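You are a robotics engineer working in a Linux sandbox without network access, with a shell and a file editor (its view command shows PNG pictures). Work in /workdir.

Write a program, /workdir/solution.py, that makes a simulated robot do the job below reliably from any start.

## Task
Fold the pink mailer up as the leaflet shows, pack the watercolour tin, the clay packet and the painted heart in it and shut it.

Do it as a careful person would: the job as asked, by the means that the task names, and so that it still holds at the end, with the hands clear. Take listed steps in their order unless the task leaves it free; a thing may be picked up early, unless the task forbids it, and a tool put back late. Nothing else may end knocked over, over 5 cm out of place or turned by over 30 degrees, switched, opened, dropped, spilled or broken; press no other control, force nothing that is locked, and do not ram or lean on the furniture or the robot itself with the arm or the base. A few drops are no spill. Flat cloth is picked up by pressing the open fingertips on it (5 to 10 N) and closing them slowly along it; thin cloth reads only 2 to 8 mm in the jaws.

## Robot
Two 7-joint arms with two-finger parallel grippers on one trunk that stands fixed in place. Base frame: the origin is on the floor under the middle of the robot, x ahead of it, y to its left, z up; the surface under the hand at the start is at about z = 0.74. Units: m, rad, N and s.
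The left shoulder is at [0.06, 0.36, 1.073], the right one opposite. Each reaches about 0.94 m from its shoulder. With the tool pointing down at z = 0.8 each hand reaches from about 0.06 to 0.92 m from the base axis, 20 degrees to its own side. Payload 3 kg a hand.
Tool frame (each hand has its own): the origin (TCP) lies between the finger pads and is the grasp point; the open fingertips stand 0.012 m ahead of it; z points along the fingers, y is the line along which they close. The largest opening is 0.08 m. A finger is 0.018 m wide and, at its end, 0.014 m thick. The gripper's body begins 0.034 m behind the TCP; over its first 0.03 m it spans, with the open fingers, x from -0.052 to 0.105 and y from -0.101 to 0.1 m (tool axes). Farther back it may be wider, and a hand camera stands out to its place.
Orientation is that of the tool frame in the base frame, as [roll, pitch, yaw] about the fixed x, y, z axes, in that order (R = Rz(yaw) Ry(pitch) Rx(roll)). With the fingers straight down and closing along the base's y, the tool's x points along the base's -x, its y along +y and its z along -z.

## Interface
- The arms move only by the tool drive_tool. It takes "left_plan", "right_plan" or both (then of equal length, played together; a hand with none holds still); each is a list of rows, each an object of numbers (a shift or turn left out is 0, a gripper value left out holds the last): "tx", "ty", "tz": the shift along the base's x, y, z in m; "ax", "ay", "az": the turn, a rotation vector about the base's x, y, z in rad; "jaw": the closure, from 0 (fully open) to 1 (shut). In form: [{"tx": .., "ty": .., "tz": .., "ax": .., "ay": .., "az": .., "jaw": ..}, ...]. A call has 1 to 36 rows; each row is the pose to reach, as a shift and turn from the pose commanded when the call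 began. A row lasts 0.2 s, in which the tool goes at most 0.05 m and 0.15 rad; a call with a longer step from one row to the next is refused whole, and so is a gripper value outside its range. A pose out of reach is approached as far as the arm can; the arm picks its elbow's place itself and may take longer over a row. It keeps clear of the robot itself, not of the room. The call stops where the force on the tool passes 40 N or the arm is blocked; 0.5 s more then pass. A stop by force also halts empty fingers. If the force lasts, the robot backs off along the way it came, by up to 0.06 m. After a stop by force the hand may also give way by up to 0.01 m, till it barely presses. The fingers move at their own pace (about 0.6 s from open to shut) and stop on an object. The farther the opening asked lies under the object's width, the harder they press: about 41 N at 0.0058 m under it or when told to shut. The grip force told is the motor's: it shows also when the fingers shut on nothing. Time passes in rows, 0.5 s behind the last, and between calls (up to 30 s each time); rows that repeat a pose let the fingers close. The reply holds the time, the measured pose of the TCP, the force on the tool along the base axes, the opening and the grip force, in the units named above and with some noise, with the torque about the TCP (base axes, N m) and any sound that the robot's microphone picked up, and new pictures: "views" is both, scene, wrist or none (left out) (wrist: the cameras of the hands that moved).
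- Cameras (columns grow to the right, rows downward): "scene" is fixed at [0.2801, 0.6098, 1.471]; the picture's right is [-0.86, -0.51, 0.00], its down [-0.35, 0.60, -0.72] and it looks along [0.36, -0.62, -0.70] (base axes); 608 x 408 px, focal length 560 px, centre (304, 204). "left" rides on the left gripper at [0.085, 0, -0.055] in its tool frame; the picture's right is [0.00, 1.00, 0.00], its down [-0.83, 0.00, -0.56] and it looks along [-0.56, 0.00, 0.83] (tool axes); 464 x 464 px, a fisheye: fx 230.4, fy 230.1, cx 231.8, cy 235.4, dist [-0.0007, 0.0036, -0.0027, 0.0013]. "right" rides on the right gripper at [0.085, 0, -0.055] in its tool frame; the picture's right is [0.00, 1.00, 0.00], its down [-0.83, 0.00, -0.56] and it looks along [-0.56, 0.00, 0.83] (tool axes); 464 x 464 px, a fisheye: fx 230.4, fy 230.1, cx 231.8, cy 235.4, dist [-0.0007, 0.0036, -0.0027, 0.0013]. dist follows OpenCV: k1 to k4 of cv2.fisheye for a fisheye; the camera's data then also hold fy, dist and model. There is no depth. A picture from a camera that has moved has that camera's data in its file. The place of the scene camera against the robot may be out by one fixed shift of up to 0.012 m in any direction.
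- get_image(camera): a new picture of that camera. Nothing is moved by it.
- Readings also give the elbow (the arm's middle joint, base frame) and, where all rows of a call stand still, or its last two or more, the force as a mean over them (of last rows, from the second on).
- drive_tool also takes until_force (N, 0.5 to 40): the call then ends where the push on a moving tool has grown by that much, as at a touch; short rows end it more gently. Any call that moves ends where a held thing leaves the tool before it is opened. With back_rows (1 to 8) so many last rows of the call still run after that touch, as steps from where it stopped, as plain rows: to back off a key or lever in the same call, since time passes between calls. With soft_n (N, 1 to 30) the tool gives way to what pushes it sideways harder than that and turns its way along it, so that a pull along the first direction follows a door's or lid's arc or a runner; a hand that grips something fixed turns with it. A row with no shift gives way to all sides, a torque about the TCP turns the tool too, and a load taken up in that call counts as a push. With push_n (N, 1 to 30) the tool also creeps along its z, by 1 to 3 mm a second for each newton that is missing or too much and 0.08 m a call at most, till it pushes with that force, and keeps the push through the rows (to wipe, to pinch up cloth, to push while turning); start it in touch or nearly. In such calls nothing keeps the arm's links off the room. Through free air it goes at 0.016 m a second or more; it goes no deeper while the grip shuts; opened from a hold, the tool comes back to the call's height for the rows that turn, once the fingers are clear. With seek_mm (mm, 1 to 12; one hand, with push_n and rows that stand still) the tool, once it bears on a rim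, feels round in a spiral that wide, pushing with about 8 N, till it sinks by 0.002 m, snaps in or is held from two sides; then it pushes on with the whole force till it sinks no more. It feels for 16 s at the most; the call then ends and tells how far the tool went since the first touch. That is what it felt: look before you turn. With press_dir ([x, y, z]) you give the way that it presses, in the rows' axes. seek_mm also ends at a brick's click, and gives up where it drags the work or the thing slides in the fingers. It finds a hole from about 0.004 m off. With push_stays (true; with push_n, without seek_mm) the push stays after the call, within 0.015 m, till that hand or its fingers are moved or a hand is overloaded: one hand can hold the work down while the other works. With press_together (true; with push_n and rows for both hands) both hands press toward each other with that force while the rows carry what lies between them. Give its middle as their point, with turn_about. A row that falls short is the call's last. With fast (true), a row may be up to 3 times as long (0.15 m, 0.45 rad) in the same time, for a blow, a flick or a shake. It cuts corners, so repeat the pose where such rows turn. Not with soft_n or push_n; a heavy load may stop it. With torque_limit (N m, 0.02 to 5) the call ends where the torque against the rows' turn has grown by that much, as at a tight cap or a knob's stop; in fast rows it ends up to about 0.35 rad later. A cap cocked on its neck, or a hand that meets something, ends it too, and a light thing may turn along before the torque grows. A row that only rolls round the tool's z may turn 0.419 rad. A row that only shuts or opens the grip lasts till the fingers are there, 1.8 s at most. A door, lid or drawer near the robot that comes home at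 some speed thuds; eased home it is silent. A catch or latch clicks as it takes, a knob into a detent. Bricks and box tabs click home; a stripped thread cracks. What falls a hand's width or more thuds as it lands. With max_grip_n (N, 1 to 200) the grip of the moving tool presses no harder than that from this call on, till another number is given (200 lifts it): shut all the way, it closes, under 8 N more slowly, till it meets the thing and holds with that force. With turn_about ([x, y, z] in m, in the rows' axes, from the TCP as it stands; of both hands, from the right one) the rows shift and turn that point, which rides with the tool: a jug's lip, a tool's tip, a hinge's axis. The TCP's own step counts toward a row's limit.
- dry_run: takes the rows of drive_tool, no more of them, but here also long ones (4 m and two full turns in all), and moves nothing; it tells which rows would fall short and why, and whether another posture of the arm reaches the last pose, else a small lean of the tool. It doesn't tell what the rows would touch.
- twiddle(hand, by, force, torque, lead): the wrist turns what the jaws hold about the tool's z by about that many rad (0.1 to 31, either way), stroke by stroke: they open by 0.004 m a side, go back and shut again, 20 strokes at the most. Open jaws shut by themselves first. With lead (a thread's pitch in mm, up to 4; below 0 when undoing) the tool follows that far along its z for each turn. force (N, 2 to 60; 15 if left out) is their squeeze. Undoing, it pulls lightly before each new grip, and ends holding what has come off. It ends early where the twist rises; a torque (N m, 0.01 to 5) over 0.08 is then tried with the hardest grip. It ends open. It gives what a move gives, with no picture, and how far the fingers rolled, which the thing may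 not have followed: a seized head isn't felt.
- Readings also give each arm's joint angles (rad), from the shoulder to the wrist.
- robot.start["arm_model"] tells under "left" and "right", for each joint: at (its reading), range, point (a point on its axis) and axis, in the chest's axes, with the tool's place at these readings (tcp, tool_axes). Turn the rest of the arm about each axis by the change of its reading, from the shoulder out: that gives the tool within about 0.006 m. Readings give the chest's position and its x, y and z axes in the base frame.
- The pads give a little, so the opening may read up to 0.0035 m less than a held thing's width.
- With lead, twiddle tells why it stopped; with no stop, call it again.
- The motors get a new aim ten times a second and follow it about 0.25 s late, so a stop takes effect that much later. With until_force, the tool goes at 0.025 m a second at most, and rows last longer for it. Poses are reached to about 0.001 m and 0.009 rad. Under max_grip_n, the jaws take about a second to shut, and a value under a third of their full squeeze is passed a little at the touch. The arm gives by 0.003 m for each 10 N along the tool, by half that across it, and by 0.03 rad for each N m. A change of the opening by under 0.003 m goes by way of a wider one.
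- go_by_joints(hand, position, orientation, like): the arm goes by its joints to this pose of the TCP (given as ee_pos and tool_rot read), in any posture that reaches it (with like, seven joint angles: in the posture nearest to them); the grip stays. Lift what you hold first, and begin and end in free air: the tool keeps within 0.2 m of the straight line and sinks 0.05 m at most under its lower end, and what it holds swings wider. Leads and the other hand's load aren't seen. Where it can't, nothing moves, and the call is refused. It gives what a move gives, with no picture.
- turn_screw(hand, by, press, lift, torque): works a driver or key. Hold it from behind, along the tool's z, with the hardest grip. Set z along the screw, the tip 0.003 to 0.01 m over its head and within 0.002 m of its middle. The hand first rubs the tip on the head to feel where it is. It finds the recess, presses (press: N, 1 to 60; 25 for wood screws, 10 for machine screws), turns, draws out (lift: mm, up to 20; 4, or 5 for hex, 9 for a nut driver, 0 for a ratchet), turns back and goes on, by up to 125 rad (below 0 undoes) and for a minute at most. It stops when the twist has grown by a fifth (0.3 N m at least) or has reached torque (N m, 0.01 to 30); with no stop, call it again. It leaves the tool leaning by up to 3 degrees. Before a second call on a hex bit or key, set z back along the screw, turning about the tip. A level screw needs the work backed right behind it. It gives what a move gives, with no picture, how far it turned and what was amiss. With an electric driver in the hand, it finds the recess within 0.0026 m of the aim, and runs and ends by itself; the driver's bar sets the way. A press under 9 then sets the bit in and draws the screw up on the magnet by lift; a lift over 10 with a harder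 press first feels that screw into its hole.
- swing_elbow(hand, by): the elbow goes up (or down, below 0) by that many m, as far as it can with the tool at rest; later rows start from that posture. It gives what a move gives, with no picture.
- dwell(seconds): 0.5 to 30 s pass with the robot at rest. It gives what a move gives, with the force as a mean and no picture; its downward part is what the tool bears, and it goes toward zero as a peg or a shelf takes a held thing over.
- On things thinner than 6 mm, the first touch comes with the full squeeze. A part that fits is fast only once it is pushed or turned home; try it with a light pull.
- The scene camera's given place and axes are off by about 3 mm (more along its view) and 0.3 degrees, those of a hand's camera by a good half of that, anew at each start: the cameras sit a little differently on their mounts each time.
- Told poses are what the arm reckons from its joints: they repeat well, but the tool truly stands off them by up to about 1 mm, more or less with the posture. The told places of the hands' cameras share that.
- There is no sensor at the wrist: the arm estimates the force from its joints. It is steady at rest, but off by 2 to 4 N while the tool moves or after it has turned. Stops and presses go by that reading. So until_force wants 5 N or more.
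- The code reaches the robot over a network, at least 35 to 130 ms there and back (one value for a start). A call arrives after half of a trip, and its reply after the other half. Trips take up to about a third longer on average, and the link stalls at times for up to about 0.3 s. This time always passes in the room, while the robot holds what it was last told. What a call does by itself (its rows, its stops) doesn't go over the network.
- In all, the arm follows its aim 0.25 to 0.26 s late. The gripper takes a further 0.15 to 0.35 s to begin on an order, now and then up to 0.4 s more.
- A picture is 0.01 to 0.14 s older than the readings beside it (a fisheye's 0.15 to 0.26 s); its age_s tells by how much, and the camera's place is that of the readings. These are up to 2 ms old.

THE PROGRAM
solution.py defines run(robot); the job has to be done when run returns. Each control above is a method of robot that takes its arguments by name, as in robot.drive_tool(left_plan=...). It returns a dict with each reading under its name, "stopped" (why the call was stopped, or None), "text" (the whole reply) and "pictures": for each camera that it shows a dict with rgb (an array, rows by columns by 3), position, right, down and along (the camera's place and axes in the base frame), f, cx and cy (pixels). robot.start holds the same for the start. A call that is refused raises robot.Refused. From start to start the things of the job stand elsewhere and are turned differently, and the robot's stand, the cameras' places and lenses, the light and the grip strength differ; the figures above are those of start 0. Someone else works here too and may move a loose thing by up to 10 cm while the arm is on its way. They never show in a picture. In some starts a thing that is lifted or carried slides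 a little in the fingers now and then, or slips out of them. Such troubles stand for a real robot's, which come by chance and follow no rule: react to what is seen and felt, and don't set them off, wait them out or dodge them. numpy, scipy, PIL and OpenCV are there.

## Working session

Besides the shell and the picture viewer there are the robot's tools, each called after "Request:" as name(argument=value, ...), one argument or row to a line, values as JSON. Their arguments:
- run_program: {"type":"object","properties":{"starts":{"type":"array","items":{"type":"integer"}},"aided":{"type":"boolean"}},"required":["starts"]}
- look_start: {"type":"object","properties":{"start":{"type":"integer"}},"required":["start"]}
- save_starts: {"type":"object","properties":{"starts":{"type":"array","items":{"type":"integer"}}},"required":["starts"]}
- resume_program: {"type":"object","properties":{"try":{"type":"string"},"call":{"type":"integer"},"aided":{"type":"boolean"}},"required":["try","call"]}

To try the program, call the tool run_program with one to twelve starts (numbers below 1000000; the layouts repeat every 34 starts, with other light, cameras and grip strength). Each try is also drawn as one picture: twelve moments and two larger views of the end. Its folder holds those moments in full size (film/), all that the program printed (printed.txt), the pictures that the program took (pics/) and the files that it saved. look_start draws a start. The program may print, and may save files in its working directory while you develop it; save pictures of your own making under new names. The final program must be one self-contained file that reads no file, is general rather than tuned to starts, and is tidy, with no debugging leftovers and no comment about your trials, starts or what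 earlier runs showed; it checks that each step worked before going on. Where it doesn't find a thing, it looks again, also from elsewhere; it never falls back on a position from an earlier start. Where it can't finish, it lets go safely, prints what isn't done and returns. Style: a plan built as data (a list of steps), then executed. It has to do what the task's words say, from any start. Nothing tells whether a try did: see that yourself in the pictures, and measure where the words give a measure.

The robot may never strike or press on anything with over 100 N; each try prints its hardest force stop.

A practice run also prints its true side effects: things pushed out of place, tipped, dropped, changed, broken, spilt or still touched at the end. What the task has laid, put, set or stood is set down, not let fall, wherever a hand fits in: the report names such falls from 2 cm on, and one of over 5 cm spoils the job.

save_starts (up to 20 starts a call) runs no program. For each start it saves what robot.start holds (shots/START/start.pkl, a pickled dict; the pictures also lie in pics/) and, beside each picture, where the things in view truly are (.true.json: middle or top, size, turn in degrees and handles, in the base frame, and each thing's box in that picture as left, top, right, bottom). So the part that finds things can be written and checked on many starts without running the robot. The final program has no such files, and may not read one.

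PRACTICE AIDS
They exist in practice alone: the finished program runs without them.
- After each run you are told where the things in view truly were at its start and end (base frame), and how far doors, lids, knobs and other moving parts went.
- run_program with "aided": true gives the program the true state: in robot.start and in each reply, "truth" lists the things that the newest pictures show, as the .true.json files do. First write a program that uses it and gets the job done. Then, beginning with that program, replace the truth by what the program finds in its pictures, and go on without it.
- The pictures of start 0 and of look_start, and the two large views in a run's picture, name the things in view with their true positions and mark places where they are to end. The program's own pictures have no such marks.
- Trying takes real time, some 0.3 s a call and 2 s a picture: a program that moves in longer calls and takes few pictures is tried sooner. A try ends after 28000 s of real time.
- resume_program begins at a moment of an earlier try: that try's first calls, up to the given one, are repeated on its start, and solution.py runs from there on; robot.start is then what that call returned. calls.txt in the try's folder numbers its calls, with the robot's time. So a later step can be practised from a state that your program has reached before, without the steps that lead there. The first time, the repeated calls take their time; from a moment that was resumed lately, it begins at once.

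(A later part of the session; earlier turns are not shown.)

```bash
cd /workdir/dev; cat lib1.py
```

```text
import numpy as np, cv2, json, pickle, os, time
from scipy.spatial.transform import Rotation as Rot
np.set_printoptions(precision=1, suppress=True, linewidth=200)
DOWN=np.diag([-1.,1,-1]); HANDS=('left','right'); TIP=np.array([0,0,12.])
def rot(ax,deg): return Rot.from_euler(ax,deg,degrees=True).as_matrix()
def sind(a): return np.sin(np.radians(a))
def cosd(a): return np.cos(np.radians(a))
def att(yaw=0,lean=0,toward=0):
    """yaw 0: camera to -x. lean: body leans toward azimuth"""
    return Rot.from_rotvec(np.radians(lean)*np.array([-sind(toward),cosd(toward),0])).as_matrix()@rot('z',yaw)@DOWN
def P(p,R,jaw=None,at=TIP):
    return (np.array(p,float)-R@np.array(at,float),R,jaw)
def split(h,R):
    z=-R[:,2]; n=np.hypot(z[0],z[1])+1e-12; t=np.array([-z[1],z[0],0])/n*np.arctan2(n,z[2]); Q=Rot.from_rotvec(-t).as_matrix()@R@DOWN
    c=-np.pi/8 if h=='left' else np.pi/8
    return np.r_[t[:2],(np.arctan2(Q[1,0],Q[0,0])-c+np.pi)%(2*np.pi)-np.pi+c]
def join(u): return Rot.from_rotvec([u[0],u[1],0]).as_matrix()@rot('z',np.degrees(u[2]))@DOWN
SHORT={'back wall':'BW','front wall':'FW','left outer wall':'LO','right outer wall':'RO','left wall top':'LT','right wall top':'RT','left inner wall':'LI','right inner wall':'RI','left front ear':'LFE','right front ear':'RFE','left back ear':'LBE','right back ear':'RBE','lid':'LID','tuck flap':'TK','left lid wing':'LW','right lid wing':'RW'}
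class Bot:
    """mm, mailer frame, z=0 table"""
    def __init__(s,robot,frame=None):
        s.r=robot; s.last=robot.start; s.cmd={}
        if 'left_ee_pos' not in s.last: s.last=robot.dwell(seconds=0.5)
        s.o=np.array([563.,75,740]); s.F=np.eye(3)
        if frame is not None: s.o=np.array([frame[0],frame[1],740.]); s.F=rot('z',frame[2])
        for h in HANDS: s.sync(h)
    def world(s,h): return np.array(s.last[h+'_ee_pos'])*1000,Rot.from_euler('xyz',s.last[h+'_tool_rot']).as_matrix()
    def sync(s,h): s.cmd[h]=s.world(h)
    def tip(s,h,cmd=False,at=TIP):
        p,R=s.cmd[h] if cmd else s.world(h); return s.F.T@(p+R@np.array(at,float)-s.o)
    def R(s,h): return s.F.T@s.cmd[h][1]
    def rel(s,h,d,jaw=None): return P(s.tip(h,True)+d,s.R(h),jaw)
    def move(s,left=None,right=None,v=40,w=0.13,tag='',free=False,**kw):
        ways={h:(x if isinstance(x,list) else [x]) for h,x in zip(HANDS,(left,right)) if x is not None}
        m=max(map(len,ways.values())); cur=dict(s.cmd); rows={h:[] for h in ways}
        for k in range(m):
            seg={};n=1
            for h,wy in ways.items():
                p,R,j=wy[min(k,len(wy)-1)]; p=s.o+s.F@p; R=s.F@R
                rv=split(h,R)-split(h,cur[h][1]); seg[h]=(p,R,j,rv)
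                n=max(n,int(np.ceil(max(np.linalg.norm(p-cur[h][0])/v,np.linalg.norm(rv)/w))))
            for h,(p,R,j,rv) in seg.items():
                for i in range(1,n+1): rows[h].append((cur[h][0]+(p-cur[h][0])*i/n,join(split(h,cur[h][1])+rv*i/n),j))
                cur[h]=(p,R)
        N=len(next(iter(rows.values())))
        for a in range(0,N,36):
            plans={}
            for h in ways:
                pl=[]
                for p,R,j in rows[h][a:a+36]:
                    r=dict(zip(('tx','ty','tz','ax','ay','az'),map(float,np.r_[(p-s.cmd[h][0])/1000,Rot.from_matrix(R@s.cmd[h][1].T).as_rotvec()])))
                    if j is not None: r['jaw']=float(1-j/80)
                    pl.append(r)
                plans[h+'_plan']=pl; s.cmd[h]=(p,R)
            s.last=s.r.drive_tool(**plans,**(kw if a+36>=N else {k:x for k,x in kw.items() if k!='views'}))
            extra=[l for l in s.last['text'].split('\n') if not l.startswith(('left_','right_','chest','clock','left joints allow','right joints allow','stops so far'))]
            if extra: print('   !!',tag,extra)
            if not os.environ.get('REPLICA'):
                with open('q.txt','a') as f: f.write(json.dumps([tag,s.last['clock']]+[list(map(float,s.last[h+'_joint angles'])) for h in HANDS])+'\n')
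            if s.last['stopped']:
                for h in HANDS: s.sync(h)
                if "until_force" not in kw: s.truth(["scene","left","right"]); raise SystemExit
                break
            for h in ways:
                e=np.linalg.norm(s.world(h)[0]-s.cmd[h][0]); ea=Rot.from_matrix(s.world(h)[1]@s.cmd[h][1].T).magnitude()
                if e>14 or ea>0.08 or h+' hand out of reach' in s.last['text']: print('   !! off',tag,h,e,ea); s.sync(h)
                elif free: s.sync(h)
        if tag: s.show(tag,ways); s.truth()
        return s.last
    def reframe(s,cams=('left',)):
        s.truth(cams); m=s.T.get('pink mailer')
        E=[];Y=[]
        for n,p,a in (('front wall',(-54,0),90),('back wall',(54,0),-90),('left outer wall',(0,88.2),0),('right outer wall',(0,-88.2),180)):
            t=s.T.get('pink mailer '+n)
            if t: Y.append((np.degrees(np.arctan2(t['axis'][1],t['axis'][0]))-a+180)%360-180); E.append((np.array(t['pivot'][:2])*1000,p))
        if not Y: print('   no frame'); return
        s.F=rot('z',np.mean(Y))
        if m: E.append((np.array(m['centre'][:2])*1000,(0,0)))
        s.o[:2]=np.mean([q-s.F[:2,:2]@p for q,p in E],0); print('     frame',s.o[:2],round(np.mean(Y),1))
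    def show(s,tag,hs=HANDS):
        if os.environ.get('REPLICA'): s.r.snap(tag)
        print(f"{tag} t={s.last['clock']}",*[f"| {h[0]} e{s.tip(h)-s.tip(h,True)} F{(s.F.T@s.last[h+'_force']).round().astype(int)} g{s.last[h+'_finger_gap']*1000:.1f}" for h in hs])
    def truth(s,cams=(),r=None):
        r=r or s.last
        for c in cams: r=s.r.get_image(camera=c)
        T={t['name']:t for t in r.get('truth',[])}; s.T=T
        s.A={SHORT[n[12:]]:t['now'] for n,t in T.items() if 'now' in t and n[12:] in SHORT}
        m=T.get('pink mailer',{})
        old=s.__dict__.setdefault('old',{}); ch=[k for k in SHORT.values() if k in s.A and abs(s.A[k]-old.get(k,0))>1.2]; old.update({k:s.A[k] for k in ch})
        d=np.r_[s.F.T@(np.array(m['centre'])*1000-s.o)-[0,0,1.5],m['yaw']+90-np.degrees(np.arctan2(s.F[1,0],s.F[0,0])),m['tilt']] if m else np.zeros(5)
        if ch or abs(d).max()>1.2: print('     T',d.round().astype(int) if abs(d).max()>1.2 else '',' '.join(f'{k}={s.A[k]:.0f}' for k in ch))
import builtins
def print(*a,**k):
    if os.environ.get('REPLICA'): builtins.print(*a,**k); return
    with open('log.txt','a') as f: builtins.print(*a,**k,file=f)
```

```bash
cd /workdir/dev; cat st2.py; cat st3.py
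```

```text
BACKF=[-8.7,0,12]; CAMF=[8.7,0,12]; SG={'left':1,'right':-1}
def F(b,h): return b.F.T@b.last[h+'_force']
def hold(b,h,x,y,R,top=70,z0=6.5,N=18,low=14):
    b.move(**{h:[P([x,y,top],R,80),P([x,y,low],R,80)]},free=True); f0=F(b,h)
    b.move(**{h:P([x,y,z0-4],R)},v=4)
    for k in range(2):
        f=F(b,h)-f0; b.move(**{h:b.rel(h,[f[0]/4,f[1]/4,-np.clip(N-f[2],-9,9)/2.6])},v=3,tag=f'hold{f.round()}')
def unhold(b,h,z=70):
    b.move(**{h:b.rel(h,[0,0,14])},v=5); b.move(**{h:b.rel(h,[0,0,z])},free=True)
def shift(b,xt):
    o=b.F.T@(np.array([xt,b.o[1],740])-b.o); Q=b.F.T
    def both(f): return {h:f(s) for h,s in SG.items()}
    b.move(**both(lambda s:[P([58,s*188,90],DOWN,0,CAMF),P([58,s*188,8],DOWN,0,CAMF)]),free=True)
    b.move(**both(lambda s:P([58,s*188,-1],DOWN,0,CAMF)),v=3,tag='touch'); z={s:b.tip(h)[2]+.5 for h,s in SG.items()}
    b.move(**both(lambda s:[P([58,s*188,z[s]],DOWN,0,CAMF),P([50,s*188,z[s]],DOWN,0,CAMF),P(o+Q@[50,s*188,z[s]],Q@DOWN,0,CAMF)]),v=6,tag='shift')
    b.move(**{h:[b.rel(h,[6,0,3]),b.rel(h,[6,0,120])] for h in SG},free=True); b.reframe()
def scoop(px,r,a,Y,l,d):
    """face of the finger, d above its tip, at the lower corner of an edge r from the hinge at px"""
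    return P([px-r*cosd(a)-1.5*sind(a),Y,1.5+r*sind(a)-1.5*cosd(a)],att(180,l,180),0,[8.7,0,12-d])
def crease_back(b,A=58):
    Y=-65
    hold(b,'left',90,25,att(180,12,0),N=15)
    b.move(right=[P([-60,Y-100,120],att(90),0),P([-140,Y-20,80],att(170,15,180),0),scoop(54,195,0,Y,40,18)],free=True)
    b.move(right=scoop(54,172,0,Y,40,18),v=8)
    def arc(a): return scoop(54,171.5,a,Y,40-.1*a,18)
    b.move(right=[arc(a) for a in range(4,31,4)],v=12,tag='b28')
    b.move(right=[arc(a) for a in range(30,A+1,4)],v=12,tag='bA'); b.truth(['scene'])
    b.move(right=[arc(a) for a in range(A-6,-1,-6)]+[scoop(54,180,0,Y,40,18)],v=20,tag='b0')
    b.move(left=b.rel('left',[0,0,14]),v=5); b.move(left=[b.rel('left',[0,20,90]),P([18,20,100],att(180,15,0),80)],free=True,tag='free'); b.truth(['left'])
def crease_front(b,Y=-65):
    hold(b,'left',18,20,att(180,15,0),low=30,N=22); b.reframe(['right'])
    def arc(a): return scoop(-54,64.5+a*.04*(a<50),a,Y,np.interp(a,[0,70],[40,25]),18)
    def tip(a,r=50): return scoop(-54,r,a,Y,25,0)
    b.move(right=[scoop(-54,72,0,Y,40,18),arc(0)],v=8)
    b.move(right=[arc(a) for a in range(5,36,5)],v=8,tag='f35')
    b.move(right=[arc(a) for a in range(40,76,5)]+[tip(80,47),tip(92)],v=8,tag='f85')
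    b.move(right=[tip(70),tip(55),scoop(-54,75,35,Y,25,0)],v=15,tag='f rel')
    b.move(right=P([-130,-100,110],att(160,10,180)),free=True); unhold(b,'left')
def fold_back(b,T=10):
    def pt(x,z,l=0,y=30): return P([x,y,z],att(0,l,180),0,CAMF)
    def arc(a,r=203): return pt(54+r*cosd(a)+1.5*sind(a),1.5+r*sind(a)-1.5*cosd(a))
    def edge(a,c=3): return pt(54+(226-c)*cosd(a)+1.5*sind(a)+2,226*sind(a)-25,np.interp(a,[20,60],[6,0]))
    b.move(left=[P([120,60,200],att(-45),0),pt(280,135,10)],free=True)
    b.reframe(['left']); a0=b.old.get('BW',22)
    b.move(left=edge(a0,-8),tag='behind')
    for a,a1 in((a0,45),(50,90)): b.move(left=[edge(a) for a in np.arange(a,a1+1,5)],v=20,tag=f'bw{a1}')
    b.move(left=[arc(a) for a in range(95,141,5)]+[arc(143)],v=20,tag='bw143')
    b.truth(['right']); b.last=b.r.dwell(seconds=T)
    b.move(left=[arc(a) for a in range(130,89,-10)]+[edge(80),edge(70),pt(130,260),pt(60,270,0,220)],v=40,tag='bw rel'); b.truth(['scene','right'])
def fold_front(b,T=10,Y=-55,A=145):
    def pt(x,z): return P([x,Y,z],att(-90,20,90),0,[8.7,13,12])
    def arc(a,r=50): return pt(-54-r*cosd(a)-1.5*sind(a),1.5+r*sind(a)-1.5*cosd(a))
    b.move(right=P([-20,-178,100],att(90,15,-90),80),left=P([-20,40,120],att(-120,15,70),0))
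    hold(b,'right',0,-178,att(90,15,-90),N=24); b.reframe(['right'])
    b.move(left=[pt(-120,80),pt(-118,22)],v=25)
    b.move(left=[pt(-104,24),pt(-88,36),pt(-72,45),arc(90)],v=8,tag='fw90')
    b.move(left=[arc(a) for a in range(95,126,5)],v=8,tag='fw125')
    b.move(left=[arc(a) for a in range(130,A+1,5)],v=8,tag='fwA'); b.truth(['left'])
    b.last=b.r.dwell(seconds=T)
    b.move(left=[arc(a) for a in range(A-10,69,-10)]+[pt(-95,50),pt(-100,110)],v=15,tag='fw rel'); b.truth(['scene','right'])
def ear_side(b,h,T=8):
    s=SG[h]; R=att(s*90,50,s*90)
    def one(f,u,y,z=23): g=62-u; return P([f*(56-u-g/2),s*y,z],R,g,CAMF)
    def two(u,y,z=23): return P([0,s*y,z],R,112-2*u,CAMF)
    b.move(**{h:[P([-20,s*200,130],att(0,20,s*90),76),one(1,-14,180,80)]},free=True)
    for f in(1,-1):
        b.move(**{h:[one(f,-14,150),one(f,-14,127)]},free=True,v=20,tag='at ear')
        b.move(**{h:[one(f,*k) for k in((5,127),(21,122))]},v=8,tag='e30')
        b.move(**{h:[one(f,*k) for k in((32,113),(39,101))]},v=8,tag='e70')
        b.move(**{h:[one(f,32,118),one(f,16,135),one(f,16,150)]},v=20,tag='e rel'); b.truth([h])
    b.move(**{h:[two(16,150),two(16,122)]},free=True,v=20,tag='at two')
    b.move(**{h:[two(21,121),two(32,113),two(39,100),two(38,80)]},v=8,tag='e100')
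    b.move(**{h:two(42,64)},v=8,tag='e130'); b.truth([h])
    b.last=b.r.dwell(seconds=T)
    b.move(**{h:[two(42,110),two(42,150)]},v=20,tag='e rel'); b.truth([h])
    b.move(**{h:[two(42,190,90),P([0,s*200,110],att(0,20,s*90),80)]},free=True)
def ears(b):
    ear_side(b,'left')
    hold(b,'left',0,178,att(-90,15,90)); unhold(b,'right',100); b.reframe(['right'])
    ear_side(b,'right'); unhold(b,'left',100)
def both(f): return {h:f(s) for h,s in SG.items()}
OTHER={'left':'right','right':'left'}; XS=-8
def side(s,y,z,l=0,g=0,d=0,pad=False):
    """inner finger's outer face, d above its tip, (or its pad-side tip corner) at (y,z)"""
    return P([XS,s*y,z],att(0,l,90*s),g,[0,-s*(g/2+(0 if pad else 14)),12-d])
def vgrip(s,p,r,l,yo=91):
    """inner wall p below horizontal, touched r from its hinge; outer finger's tip at yo"""
    y,z=81.3-r*cosd(p)-1.5*sind(p),64.5-r*sind(p)+1.5*cosd(p)
    return side(s,y,z,l,(yo-y)/cosd(l),pad=True)
def wall_grip(s,a,g,d=45,roll=0,dz=0):
    Q=rot('x',-s*roll); o=np.array([0,s*110,0])
    return P(o+Q@([-54-d*cosd(a),s*55,1.5+d*sind(a)+dz]-o),Q@rot('y',a-90)@att(-s*90,25,s*90),g)
def pinch(b,h,a=75):
    s=SG[h]
    b.move(**{h:[wall_grip(s,a,36,100),wall_grip(s,a,36)]},free=True,v=25)
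    b.move(**{h:[wall_grip(s,a,g) for g in(26,16,8,0,0)]},tag='pinch')
    b.move(**{h:[wall_grip(s,a,0,dz=-1) for a in np.linspace(a,87,4)[1:]]},tag='upright',views='wrist')
def unpinch(b,h):
    s=SG[h]; b.move(**{h:[wall_grip(s,87,g) for g in(10,20,30,36)]+[wall_grip(s,84,36,110)]},v=25,free=True)
def arc(a,r=112): return 88.2+r*cosd(a),r*sind(a)
def prop_lid(b,h,X=48):
    s=SG[h]
    def at(x,z): return P([x,s*50,z],att(-s*90,25,s*90),80,[0,s*40,12])
    b.move(**{h:[at(-30,250),at(150,250),at(150,192)]},free=True,tag='behind',views='wrist')
    b.move(**{h:[at(120,192),at(80,203),at(X,205)]},v=8,tag='prop',views='wrist'); b.truth([OTHER[h]])
def unprop(b,h): b.move(**{h:[b.rel(h,[30,0,0]),b.rel(h,[30,0,60]),b.rel(h,[-80,SG[h]*150,60])]},v=20,free=True)
def raise_side(b,h):
    s=SG[h]; o=OTHER[h]
    def under(y,z): return P([XS,s*y,z],att(s*90,50,s*90),0,CAMF)
    b.move(**{h:[P([0,s*230,110],att(0,20,s*90),0),under(232,70),under(232,22)],o:wall_grip(-s,87,0,roll=7)},tag='rolled',views='wrist')
    b.move(**{h:under(204,22)},v=10)
    b.move(**{o:[wall_grip(-s,87,0,roll=k,dz=-1) for k in(6,4,2,0)]},tag='down',views='wrist')
    b.move(**{h:[under(*arc(a)) for a in range(15,76,6)]},v=15,tag='s75',views='wrist')
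    b.move(**{h:[under(*arc(a)) for a in(60,45)]+[under(230,90),side(s,215,70,45)]},v=25,tag='s rel',views='wrist')
def roll_over(b,h):
    s=SG[h]
    b.move(**{h:[side(s,*arc(a),45) for a in range(30,91,6)]},v=15,tag='s90',views='wrist')
    b.move(**{h:[side(s,88-k*6,112-k*2,45,k*10) for k in range(1,7)]},v=6,tag='o130',views='wrist')
    b.move(**{h:side(s,48,81,45,62,pad=True)},v=8,tag='o150',views='wrist')
def lock_side(b,h):
    s=SG[h]
    b.move(**{h:[vgrip(s,p,38,40) for p in(-10,0)]},v=8,tag='v0',views='wrist')
    b.move(**{h:[vgrip(s,p,36,l) for p,l in((10,35),(20,30),(25,20))]},v=8,tag='v25',views='wrist')
    b.move(**{h:[vgrip(s,p,36,l) for p,l in((35,15),(45,10),(55,5))]},v=8,tag='v55',views='wrist')
    b.move(**{h:[vgrip(s,p,36,0) for p in(65,72)]},v=5,tag='v72',views='wrist')
    b.move(**{h:vgrip(s,80,36,0)},v=5,tag='v80',views='wrist')
    b.move(**{h:[P([XS,s*y,28],DOWN,g) for y,g in((84.7,12),(84.7,0),(84.7,0))]},v=5,tag='squeeze',views='wrist'); b.truth([OTHER[h]])
def seat(b,h):
    s=SG[h]
    b.move(**{h:[P([XS,s*84.7,30],DOWN,0)]*3},tag='shut',views='wrist')
    b.move(**{h:[P([XS,s*84.7,30],DOWN,15)]*2},tag='loose',views='wrist')
    for z in(22,20,18,16,14): b.move(**{h:P([XS,s*84.7,z],DOWN,15)},v=1.5,tag=f'palm{z}',views='wrist')
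    b.move(**{h:[P([XS,s*85,28],DOWN,40)]*3+[P([XS,s*85,74],DOWN,40),P([XS,s*200,130],DOWN,40)]},v=20,tag='out',views='both')
def second(b):
    b.move(left=P([-20,230,130],DOWN,0),free=True); b.reframe(['right'])
    pinch(b,'right',85); b.reframe(['right']); raise_side(b,'left'); roll_over(b,'left'); lock_side(b,'left'); seat(b,'left'); unpinch(b,'right')
```

```bash
cd /workdir/dev; cat st4.py; cat st5.py; cat t.py; cat rr.py; cat l.sh last.sh
```

```text
def assume(b,h,p): b.cmd[h]=(b.o+b.F@p[0],b.F@p[1])
def nip(s,g,l,z=25,y=89.7,jaw=None): 
    p,R,_=P([XS,s*y,z],att(0,l,90*s),g,[0,s*g/2,12]); return p,R,(g if jaw is None else jaw)
def lock_side(b,h):
    s=SG[h]
    b.move(**{h:[vgrip(s,p,38,40) for p in(-10,0)]+[vgrip(s,p,36,l) for p,l in((10,35),(20,30),(25,20),(35,15),(45,10),(55,5))]},v=8,tag='v55',views='wrist')
    b.move(**{h:[vgrip(s,p,r,0) for p,r in((62,38),(68,39),(73,40))]},v=5,tag='v73',views='wrist')
    b.move(**{h:[nip(s,19,2,27),nip(s,16,4,27),nip(s,13,6,27)]},v=5,tag='n13',views='wrist')
    for k in range(4):
        b.move(**{h:[nip(s,10,l,27,jaw=0) for l in(7,7,7,7,3,0)]},v=5,tag='rock',views='wrist')
        if b.last[h+'_finger_gap']<.0105: break
    b.move(**{h:[P([XS,s*84.7,z],DOWN,0) for z in(27,27,27,17)]},v=1.5,tag='seat',views='wrist',max_grip_n=5)
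    b.move(**{h:[P([XS,s*85,28],DOWN,40)]*3+[P([XS,s*85,74],DOWN,40),P([XS,s*200,130],DOWN,40)]},v=20,tag='out',views='wrist',max_grip_n=200)
def second(b):
    b.move(left=P([-20,230,130],DOWN,0),free=True); b.reframe(['right'])
    pinch(b,'right',85); b.reframe(['right']); raise_side(b,'left'); roll_over(b,'left'); lock_side(b,'left'); unpinch(b,'right')
def press_top(b,h):
    s=SG[h]
    b.move(**{h:[P([XS,s*84,110],DOWN,0),P([XS,s*72,72],DOWN,0)]},free=True)
    for z in(65,63,61): b.move(**{h:P([XS,s*72,z],DOWN,0)},v=1.5,tag='top',views='wrist')
    b.move(**{h:[P([XS,s*84,110],DOWN,0),P([-20,s*290,150],DOWN,80)]},free=True,tag='up',views='wrist')
def pack(b):
    b.move(right=P([-20,-230,170],att(45),80),left=P([-20,290,150],att(-90,25,90),80),free=True); b.reframe(['left'])
    for n,y0,y,w,off in(('watercolour tin',24,24,44,10),('clay packet',-22,8.5,36,10),('painted heart',-31.5,-31.5,39,0)):
        b.truth(['right']); t=b.T[n]; c=b.F.T@(np.array(t['centre'])*1000-b.o); yaw=(t['yaw']-np.degrees(np.arctan2(b.F[1,0],b.F[0,0])))%180
        at=[-off,0,12]
        def g(z,j): return P([c[0],c[1],z],att(yaw),j,at)
        def d(y,z,j): return P([XS+off,y,z],DOWN,j,at)
        b.move(right=[g(100,66),g(40,66)],free=True); b.move(right=g(14.5,66),v=8)
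        b.move(right=[g(14.5,0)],tag='grip',max_grip_n=25)
        b.move(right=[g(30,0),g(100,0),P([XS-10,-150,100],DOWN,0),d(y0,100,0)],free=True)
        b.move(right=[d(y0,40,0),d(y0,30,0),d(y0,23,0)],v=15,tag='low')
        if y!=y0: b.move(right=[d(y,23,0)]*3+[d(y-.7,23,0)],v=4,tag='push')
        b.move(right=[d(y,23,w+4)]*2+[d(y,100,w+4)],v=25,tag='let',views='wrist')
        for k,t in b.T.items():
            if k[:4] in('wate','clay','pain'): print('    ',k,b.F.T@(np.array(t['centre'])*1000-b.o),t['yaw'],t['tilt'])
        b.move(right=[P([XS-10,-150,130],DOWN,66),P([-20,-230,170],att(45),66)],free=True)
def lidpt(b,phi,u,w,y):
    return np.array([b.hx-u*sind(phi)-w*cosd(phi),y,64.5+u*cosd(phi)-w*sind(phi)])
def outw(s,l): return att(-s*90,l,s*90)
def tuckpt(b,a,Y=45):
    phi=b.phi; a=a+phi
    r=np.interp(a,[0,70,110],[46,50,76])-28*(a>90); T=lidpt(b,phi,105,0,Y)
    return P(T+[-r*sind(a)+1.5*cosd(a),0,r*cosd(a)+1.5*sind(a)],outw(-1,25),0,[8.7,14 if a<=90 else -14,12])
def fold_tuck(b,T=10):
    def wing(g,y=111,u=60): return P(lidpt(b,b.phi,u,0,y),outw(1,60),g)
    b.move(left=[P([40,230,160],outw(1,30),50),wing(50,160),wing(50)],right=[P([0,-150,270],outw(-1,25),0),P([105,0,270],outw(-1,25),0),P([105,45,220],outw(-1,25),0)],free=True)
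    b.move(left=[wing(g) for g in(35,20,8,0,0)]+[wing(0,u=58.5)],v=3,tag='pinch',views='wrist',max_grip_n=200)
    for a0,a1 in((0,50),(60,90),(95,135)): b.move(right=[tuckpt(b,a) for a in range(a0,a1+1,5)],v=10,tag=f'tk{a1}',views='wrist'); b.truth(['left'])
    b.last=b.r.dwell(seconds=T)
    b.move(right=[tuckpt(b,a) for a in(115,100,90)]+[P([15,45,220],outw(-1,25),0),P([25,-20,220],outw(-1,25),80)],v=20,tag='tk rel',views='wrist')
def clamp(b,h):
    s=SG[h]
    def at(z,g): return P([lidpt(b,b.phi,105,0,0)[0]-28,s*20,z],outw(s,25),g)
    b.move(**{h:[at(220,80),at(166,80)]},free=True,max_grip_n=200)
    b.move(**{h:[at(166,g) for g in(72,64,58,53,53,53)]+[at(163.5,53)]},tag='clamp',views='wrist')
def unclamp(b,h):
    s=SG[h]
    b.move(**{h:[b.rel(h,[0,0,0],80)]*2+[b.rel(h,[0,s*20,50],80),P([60,s*190,200],outw(s,40),80)]},free=True)
def wingpt(b,s,a,u=68,r0=38,l=60):
    phi=b.phi
    r=np.interp(a,[0,60,105],[r0,r0+4,r0+28])-28*(a>90)
    return P(lidpt(b,phi,u,r*sind(a)-1.5*cosd(a),s*(77+r*cosd(a)+1.5*sind(a))),outw(s,l),0,[-8.7,s*(-14 if a<=90 else 14),12])
def fold_wing(b,h,T=8):
    s=SG[h]
    b.move(**{h:[P([b.hx+32,s*170,130],outw(s,60),0),P([b.hx+32,s*120,125],outw(s,60),0)]},free=True)
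    for a0,a1 in((0,60),(65,130)): b.move(**{h:[wingpt(b,s,a) for a in range(a0,a1+1,5)]},v=10,tag=f'w{a1}',views='wrist'); b.truth([OTHER[h]])
    b.last=b.r.dwell(seconds=T)
    b.move(**{h:[wingpt(b,s,110),wingpt(b,s,95),P([b.hx-44,s*115,137],outw(s,50),0)]},v=15,tag='w rel',views='wrist'); b.truth([OTHER[h]])
def fold_wings(b):
    clamp(b,'right'); b.move(left=[b.rel('left',[0,0,0],30)]*2+[b.rel('left',[0,50,10],30)],free=True)
    fold_wing(b,'left'); unclamp(b,'right'); b.move(left=P([26,120,220],outw(1,25),80),free=True); clamp(b,'left'); fold_wing(b,'right'); unclamp(b,'left')
def lower_lid(b,T=8,A=66):
    def at(s,phi,y=73,u=82): return P(lidpt(b,phi,u,0,s*y),outw(s,30),0,[-8.7,0,12])
    b.move(**both(lambda s:[at(s,8,130,95),at(s,8,110)]),free=True); b.move(**both(lambda s:[at(s,b.phi+4,88),at(s,b.phi,81),at(s,b.phi)]),v=4,tag='in',views='both')
    for a0,a1 in((0,21),(24,39),(42,A)): b.move(**both(lambda s:[at(s,a,u=80.5) for a in range(a0,a1+1,3)]),tag=f'lid{a1}',views='both')
    b.last=b.r.dwell(seconds=T)
    b.move(**both(lambda s:[at(s,a,u=80.5) for a in range(A-4,44,-4)]+[at(s,45,90),P([-20,s*230,170],outw(s,20),80)]),v=15,tag='rel',views='both')
def roof(b,s,phi,tk,extra=0,up=0,rf=38,rr=52):
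    f=lidpt(b,phi,105+rf*cosd(tk)+1.5*sind(tk),rf*sind(tk)-1.5*cosd(tk),0); r=lidpt(b,phi,105-rr,-1.5,0); d=r-f
    return P((f+r)/2+[0,0,up],att(-s*90,np.degrees(np.arctan2(-d[2],d[0])),0),min(80,np.linalg.norm(d)+extra))
def tuck_in(b,h,phi=42):
    s=SG[h]; b.reframe()
    b.move(**{h:[P([-20,s*100,200],outw(s,0),80),roof(b,s,phi,75,10,80),roof(b,s,phi,75,10,25)]},free=True)
    b.move(**{h:[roof(b,s,phi,75,10),roof(b,s,phi,80)]},v=6,tag='roof',views='both')
    b.move(**{h:[roof(b,s,phi+1,88),roof(b,s,phi+2,96)]},tag='r96',views='both')
    b.move(**{h:[roof(b,s,phi+3,104),roof(b,s,phi+4,112)]},tag='r112',views='both')
    b.move(**{h:[roof(b,s,a,112) for a in(48,50,52,54,56)]},tag='p56',views='both')
    b.move(**{h:[roof(b,s,a,112) for a in(58,60,62,64)]},tag='p64',views='both')
    b.move(**{h:[roof(b,s,64,112,20,4)]*2+[roof(b,s,64,112,20,60),P([-15,0,140],outw(s,0),0)]},v=15,tag='let',views='both')
    def pr(a): return P(lidpt(b,a,85,-1.5,0),outw(s,0),0,[0,-s*14,12])
    b.move(**{h:[pr(a) for a in range(56,81,3)]},tag='pr80',views='both')
    b.move(**{h:[pr(a) for a in range(82,92,1)]},tag='pr91',views='both')
    b.move(**{h:P([-20,s*100,200],outw(s,0),0)},v=20,tag='done',views='both')
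from rr import *
G,s,b=setup(['st2.py','st3.py','st4.py','st5.py'],frame=(496,75,0))
A=dict(front_wall=87,back_wall=85)
for n in('left','right'):
    for k in('front_ear','back_ear','outer_wall','wall_top','inner_wall'): A[n+'_'+k]=90
s.pose(**A); s.m.body('base').mass[0]+=.1
P,att=G['P'],G['att']; b.hx=58
b.move(right=P([-20,-230,170],att(45),80),left=P([-20,290,150],att(-90,25,90),80),free=True)
G['fold_tuck'](b,-4); G['fold_wings'](b); G['lower_lid'](b); G['tuck_in'](b,'right')
s.film(120,15,5,sel=slice(13,None),c=(0,0,.1),sc=1000)
import os,sys,time;os.environ['REPLICA']='1'
from replica import *
def setup(files,state=None,frame=(563,75,0),**k):
    G={}
    for f in ['lib1.py']+files: exec(open(f).read(),G)
    s=Sim(frame,**k)
    if state: s.load(state)
    b=G['Bot'](s,frame); b.reframe(); return G,s,b
EXT=[(563,75,0),(504,108,-12),(580,110,2),(580,260,4),(556,313,-8),(523,320,9),(510,267,11)]
def kin(files,fs,frames=EXT):
    import io,contextlib,re
    for fr in frames:
        out=[]
        with contextlib.redirect_stdout(io.StringIO()): G,s,b=setup(files,frame=fr,kin=True)
        b.reframe=b.truth=lambda *a:0; b.old={}
        for f in fs:
            o=io.StringIO();W={}
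            with contextlib.redirect_stdout(o): exec(f,G,{'b':b})
            for i,l in enumerate(o.getvalue().split('\n')):
                m=re.match(r" *!! (.*) \['C (.*)'\]",l)
                for x in(m.group(2).split(', ') if m else []):
                    k,v=x.rsplit(' ',1);v=float(v)*(-1 if 'IK' in k else 1)
                    if v<W.get(k,(99,))[0]: W[k]=(v,m.group(1)[:8] or i)
            out.append(f.split('(')[0]+':'+','.join(f'{k}={v:.0f}@{t}' for k,(v,t) in W.items()))
        print(fr,' | '.join(out))
#!/bin/bash
/workdir/dev/last.sh 2>/dev/null | uniq | grep -v '^hold\|^at ear\|\] $'
#!/bin/bash
d=$(ls -d /workdir/runs/*|sort -V|tail -1); date +%H:%M; echo $d; cat $d/log.txt; ls $d/pics/ | grep png | tr '\n' ' ' | sed 's/.png//g'
```

```bash
cd /workdir/dev; ./l.sh | tail -50; cat mont.py; cat cam.py; tail -5 ../runs/036_start0/calls.txt
```

```text
00:24
/workdir/runs/036_start0
     T  LO=90 RO=90 LT=83 RT=84 RI=95 RFE=89 RBE=89
     frame [496.3  71. ] 1.7
pinch t=403.6 | l e[ 0.6 -0.1  2.2] F[-4  0  4] g2.6
     T [ 5  1  0 -1  0] BW=85 FW=87 LI=96 LFE=89 LBE=89 LID=5 LW=1
tk50 t=406.8 | r e[0.5 0.4 2.6] F[7 2 5] g0.0
     T [ 0  3  0 -4  0] TK=35 LW=4
tk90 t=409.1 | r e[ 0.7 -0.4  1.1] F[ 3 -3  1] g0.0
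     T [ 0  3  0 -5  0] TK=84
tk135 t=411.7 | r e[-0.   0.1  1.2] F[ 1 -3  4] g0.0
     T [-1  4  0 -5  0] TK=135
tk rel t=425.3 | r e[-0.4 -0.8 -0.5] F[ 2 -2 -2] g80.0
     T [ 2  3  0 -3  0] TK=81
clamp t=429.1 | r e[-0.4 -0.5  2.5] F[ 2 -4  1] g56.8
     T [7 0 0 0 0] LW=-0
w60 t=436.2 | l e[ 0.3  0.4 -0.4] F[-1  0 -1] g0.0
     T [2 0 0 1 0] LID=2 TK=83 LW=58
w130 t=439.8 | l e[0.1 0.3 0.1] F[-4  2 -1] g0.0
     T [2 0 0 1 0] LW=131
w rel t=450.4 | l e[-0.2  0.3  0.2] F[-3 -1 -1] g0.0
     T [2 0 0 0 0] LW=77
clamp t=459.4 | l e[ 2.  -0.   2.2] F[-2  0  5] g56.5
     T [2 0 0 0 0] LID=1
w60 t=464.6 | r e[ 0.1  0.5 -0.2] F[ 5 -4 -2] g0.0
     T  TK=82 RW=58
w130 t=468.3 | r e[-0.4  0.8  0.4] F[ 0 -4 -3] g0.0
     T  RW=126
w rel t=478.8 | r e[0.2 0.6 0.5] F[ 2 -1  0] g0.0
     T  RW=74
     frame [497.1  72. ] 2.3
in t=487.5 | l e[ 2.   4.8 -0.2] F[-3 11  0] g0.0 | r e[ 1.3 -5.2  0.2] F[  0 -13   1] g0.0
     T [ 2 -1  0  0  0] LID=-1 LW=96 RW=94
lid21 t=489.8 | l e[2.6 4.8 1. ] F[-1 11  2] g0.0 | r e[ 1.5 -4.3  1.5] F[  4 -13   1] g0.0
     T [-4 -1  0  0  0] BW=88 LID=12 LW=97 RW=98
lid39 t=491.7 | l e[1.7 3.9 2. ] F[-4 10  5] g0.0 | r e[ 1.5 -3.4  2.1] F[  3 -11   5] g0.0
     T [-4 -1  0  0  0] BW=91 LID=24 LW=106 RW=104
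lid66 t=494.2 | l e[1.5 3.9 1.2] F[-4 10  3] g0.0 | r e[ 0.7 -4.1  1.1] F[  1 -12   2] g0.0
     T  LID=58 TK=80 LW=104
rel t=507.0 | l e[ 0.5  0.4 -0.8] F[-2 -1  0] g80.0 | r e[-0.   0.6 -0.1] F[ 0 -1 -1] g80.0
     T  LID=34 LW=87 RW=87
243_left 245_left 246_right 247_left 248_right 249_left 250_right 251_left 254_right 256_right 259_left 260_right 261_left 262_right 265_left 266_right 270_left 272_right 273_left 274_right 275_left 278_right 279_left 281_left 283_left 283_right 283_scene 284_left 284_right 284_scene 285_left 285_right 285_scene 286_left 286_right 286_scene 288_left 288_right 288_scene 289_scene 
import sys,cv2,numpy as np
def mont(out,files,cols=3,scale=1.0,flip=False):
    a=[]
    for f in files:
        i=cv2.imread(f)
        if flip and i.shape[0]==i.shape[1]: i=i[::-1,::-1].copy()
        i=cv2.resize(i,None,fx=scale,fy=scale,interpolation=cv2.INTER_CUBIC if scale>1 else cv2.INTER_AREA)
        cv2.putText(i,f.split('/')[-1][:-4],(4,16),0,0.55,(0,255,255),2); a.append(i)
    H=max(i.shape[0] for i in a);W=max(i.shape[1] for i in a)
    a=[cv2.copyMakeBorder(i,0,H-i.shape[0],0,W-i.shape[1],0) for i in a]
    while len(a)%cols:a.append(a[0]*0)
    cv2.imwrite(out,np.vstack([np.hstack(a[i:i+cols]) for i in range(0,len(a),cols)]))
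if __name__=='__main__':
    mont('/workdir/pics/z.png',sys.argv[4:],int(sys.argv[1]),float(sys.argv[2]),int(sys.argv[3]))
import numpy as np,cv2,json
def load(f):
    d=json.load(open(f.replace('.png','.json')));d['rgb']=cv2.imread(f)[...,::-1].copy();return d
def project(pic,P):
    q=(np.asarray(P,float)-pic['position'])@np.array([pic['right'],pic['down'],pic['along']]).T
    if pic.get('model')=='fisheye':
        r=np.hypot(q[...,0],q[...,1])+1e-12;t=np.arctan2(r,q[...,2]);k=pic['dist']
        s=t*(1+k[0]*t**2+k[1]*t**4+k[2]*t**6+k[3]*t**8)/r
    else: s=1/q[...,2]
    return np.stack([pic['cx']+pic['f']*q[...,0]*s,pic['cy']+pic.get('fy',pic['f'])*q[...,1]*s],-1)
def ortho(pic,o,eu,ev,us,vs):
    U,V=np.meshgrid(us,vs);P=np.array(o)+U[...,None]*eu+V[...,None]*ev
    uv=(project(pic,P)-0.5).astype(np.float32)
    return cv2.remap(pic['rgb'],uv[...,0],uv[...,1],cv2.INTER_CUBIC)
def grid(im,us,vs,step=0.02):
    im=im.copy()
    for k in range(-50,50):
        for ax,a in enumerate((us,vs)):
            i=np.argmin(abs(a-k*step))
            if abs(a[i]-k*step)<abs(a[1]-a[0]):
                if ax==0: im[::4,i]=0;cv2.putText(im,str(round(k*step*1000)),(i+1,12),0,0.4,(255,255,0))
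                else: im[i,::4]=0;cv2.putText(im,str(round(k*step*1000)),(0,i-2),0,0.4,(255,255,0))
    return im
235 491.7 s drive_tool
236 494.2 s drive_tool
237 502.9 s dwell
238 507.0 s drive_tool
239 507.2 s get_image
```

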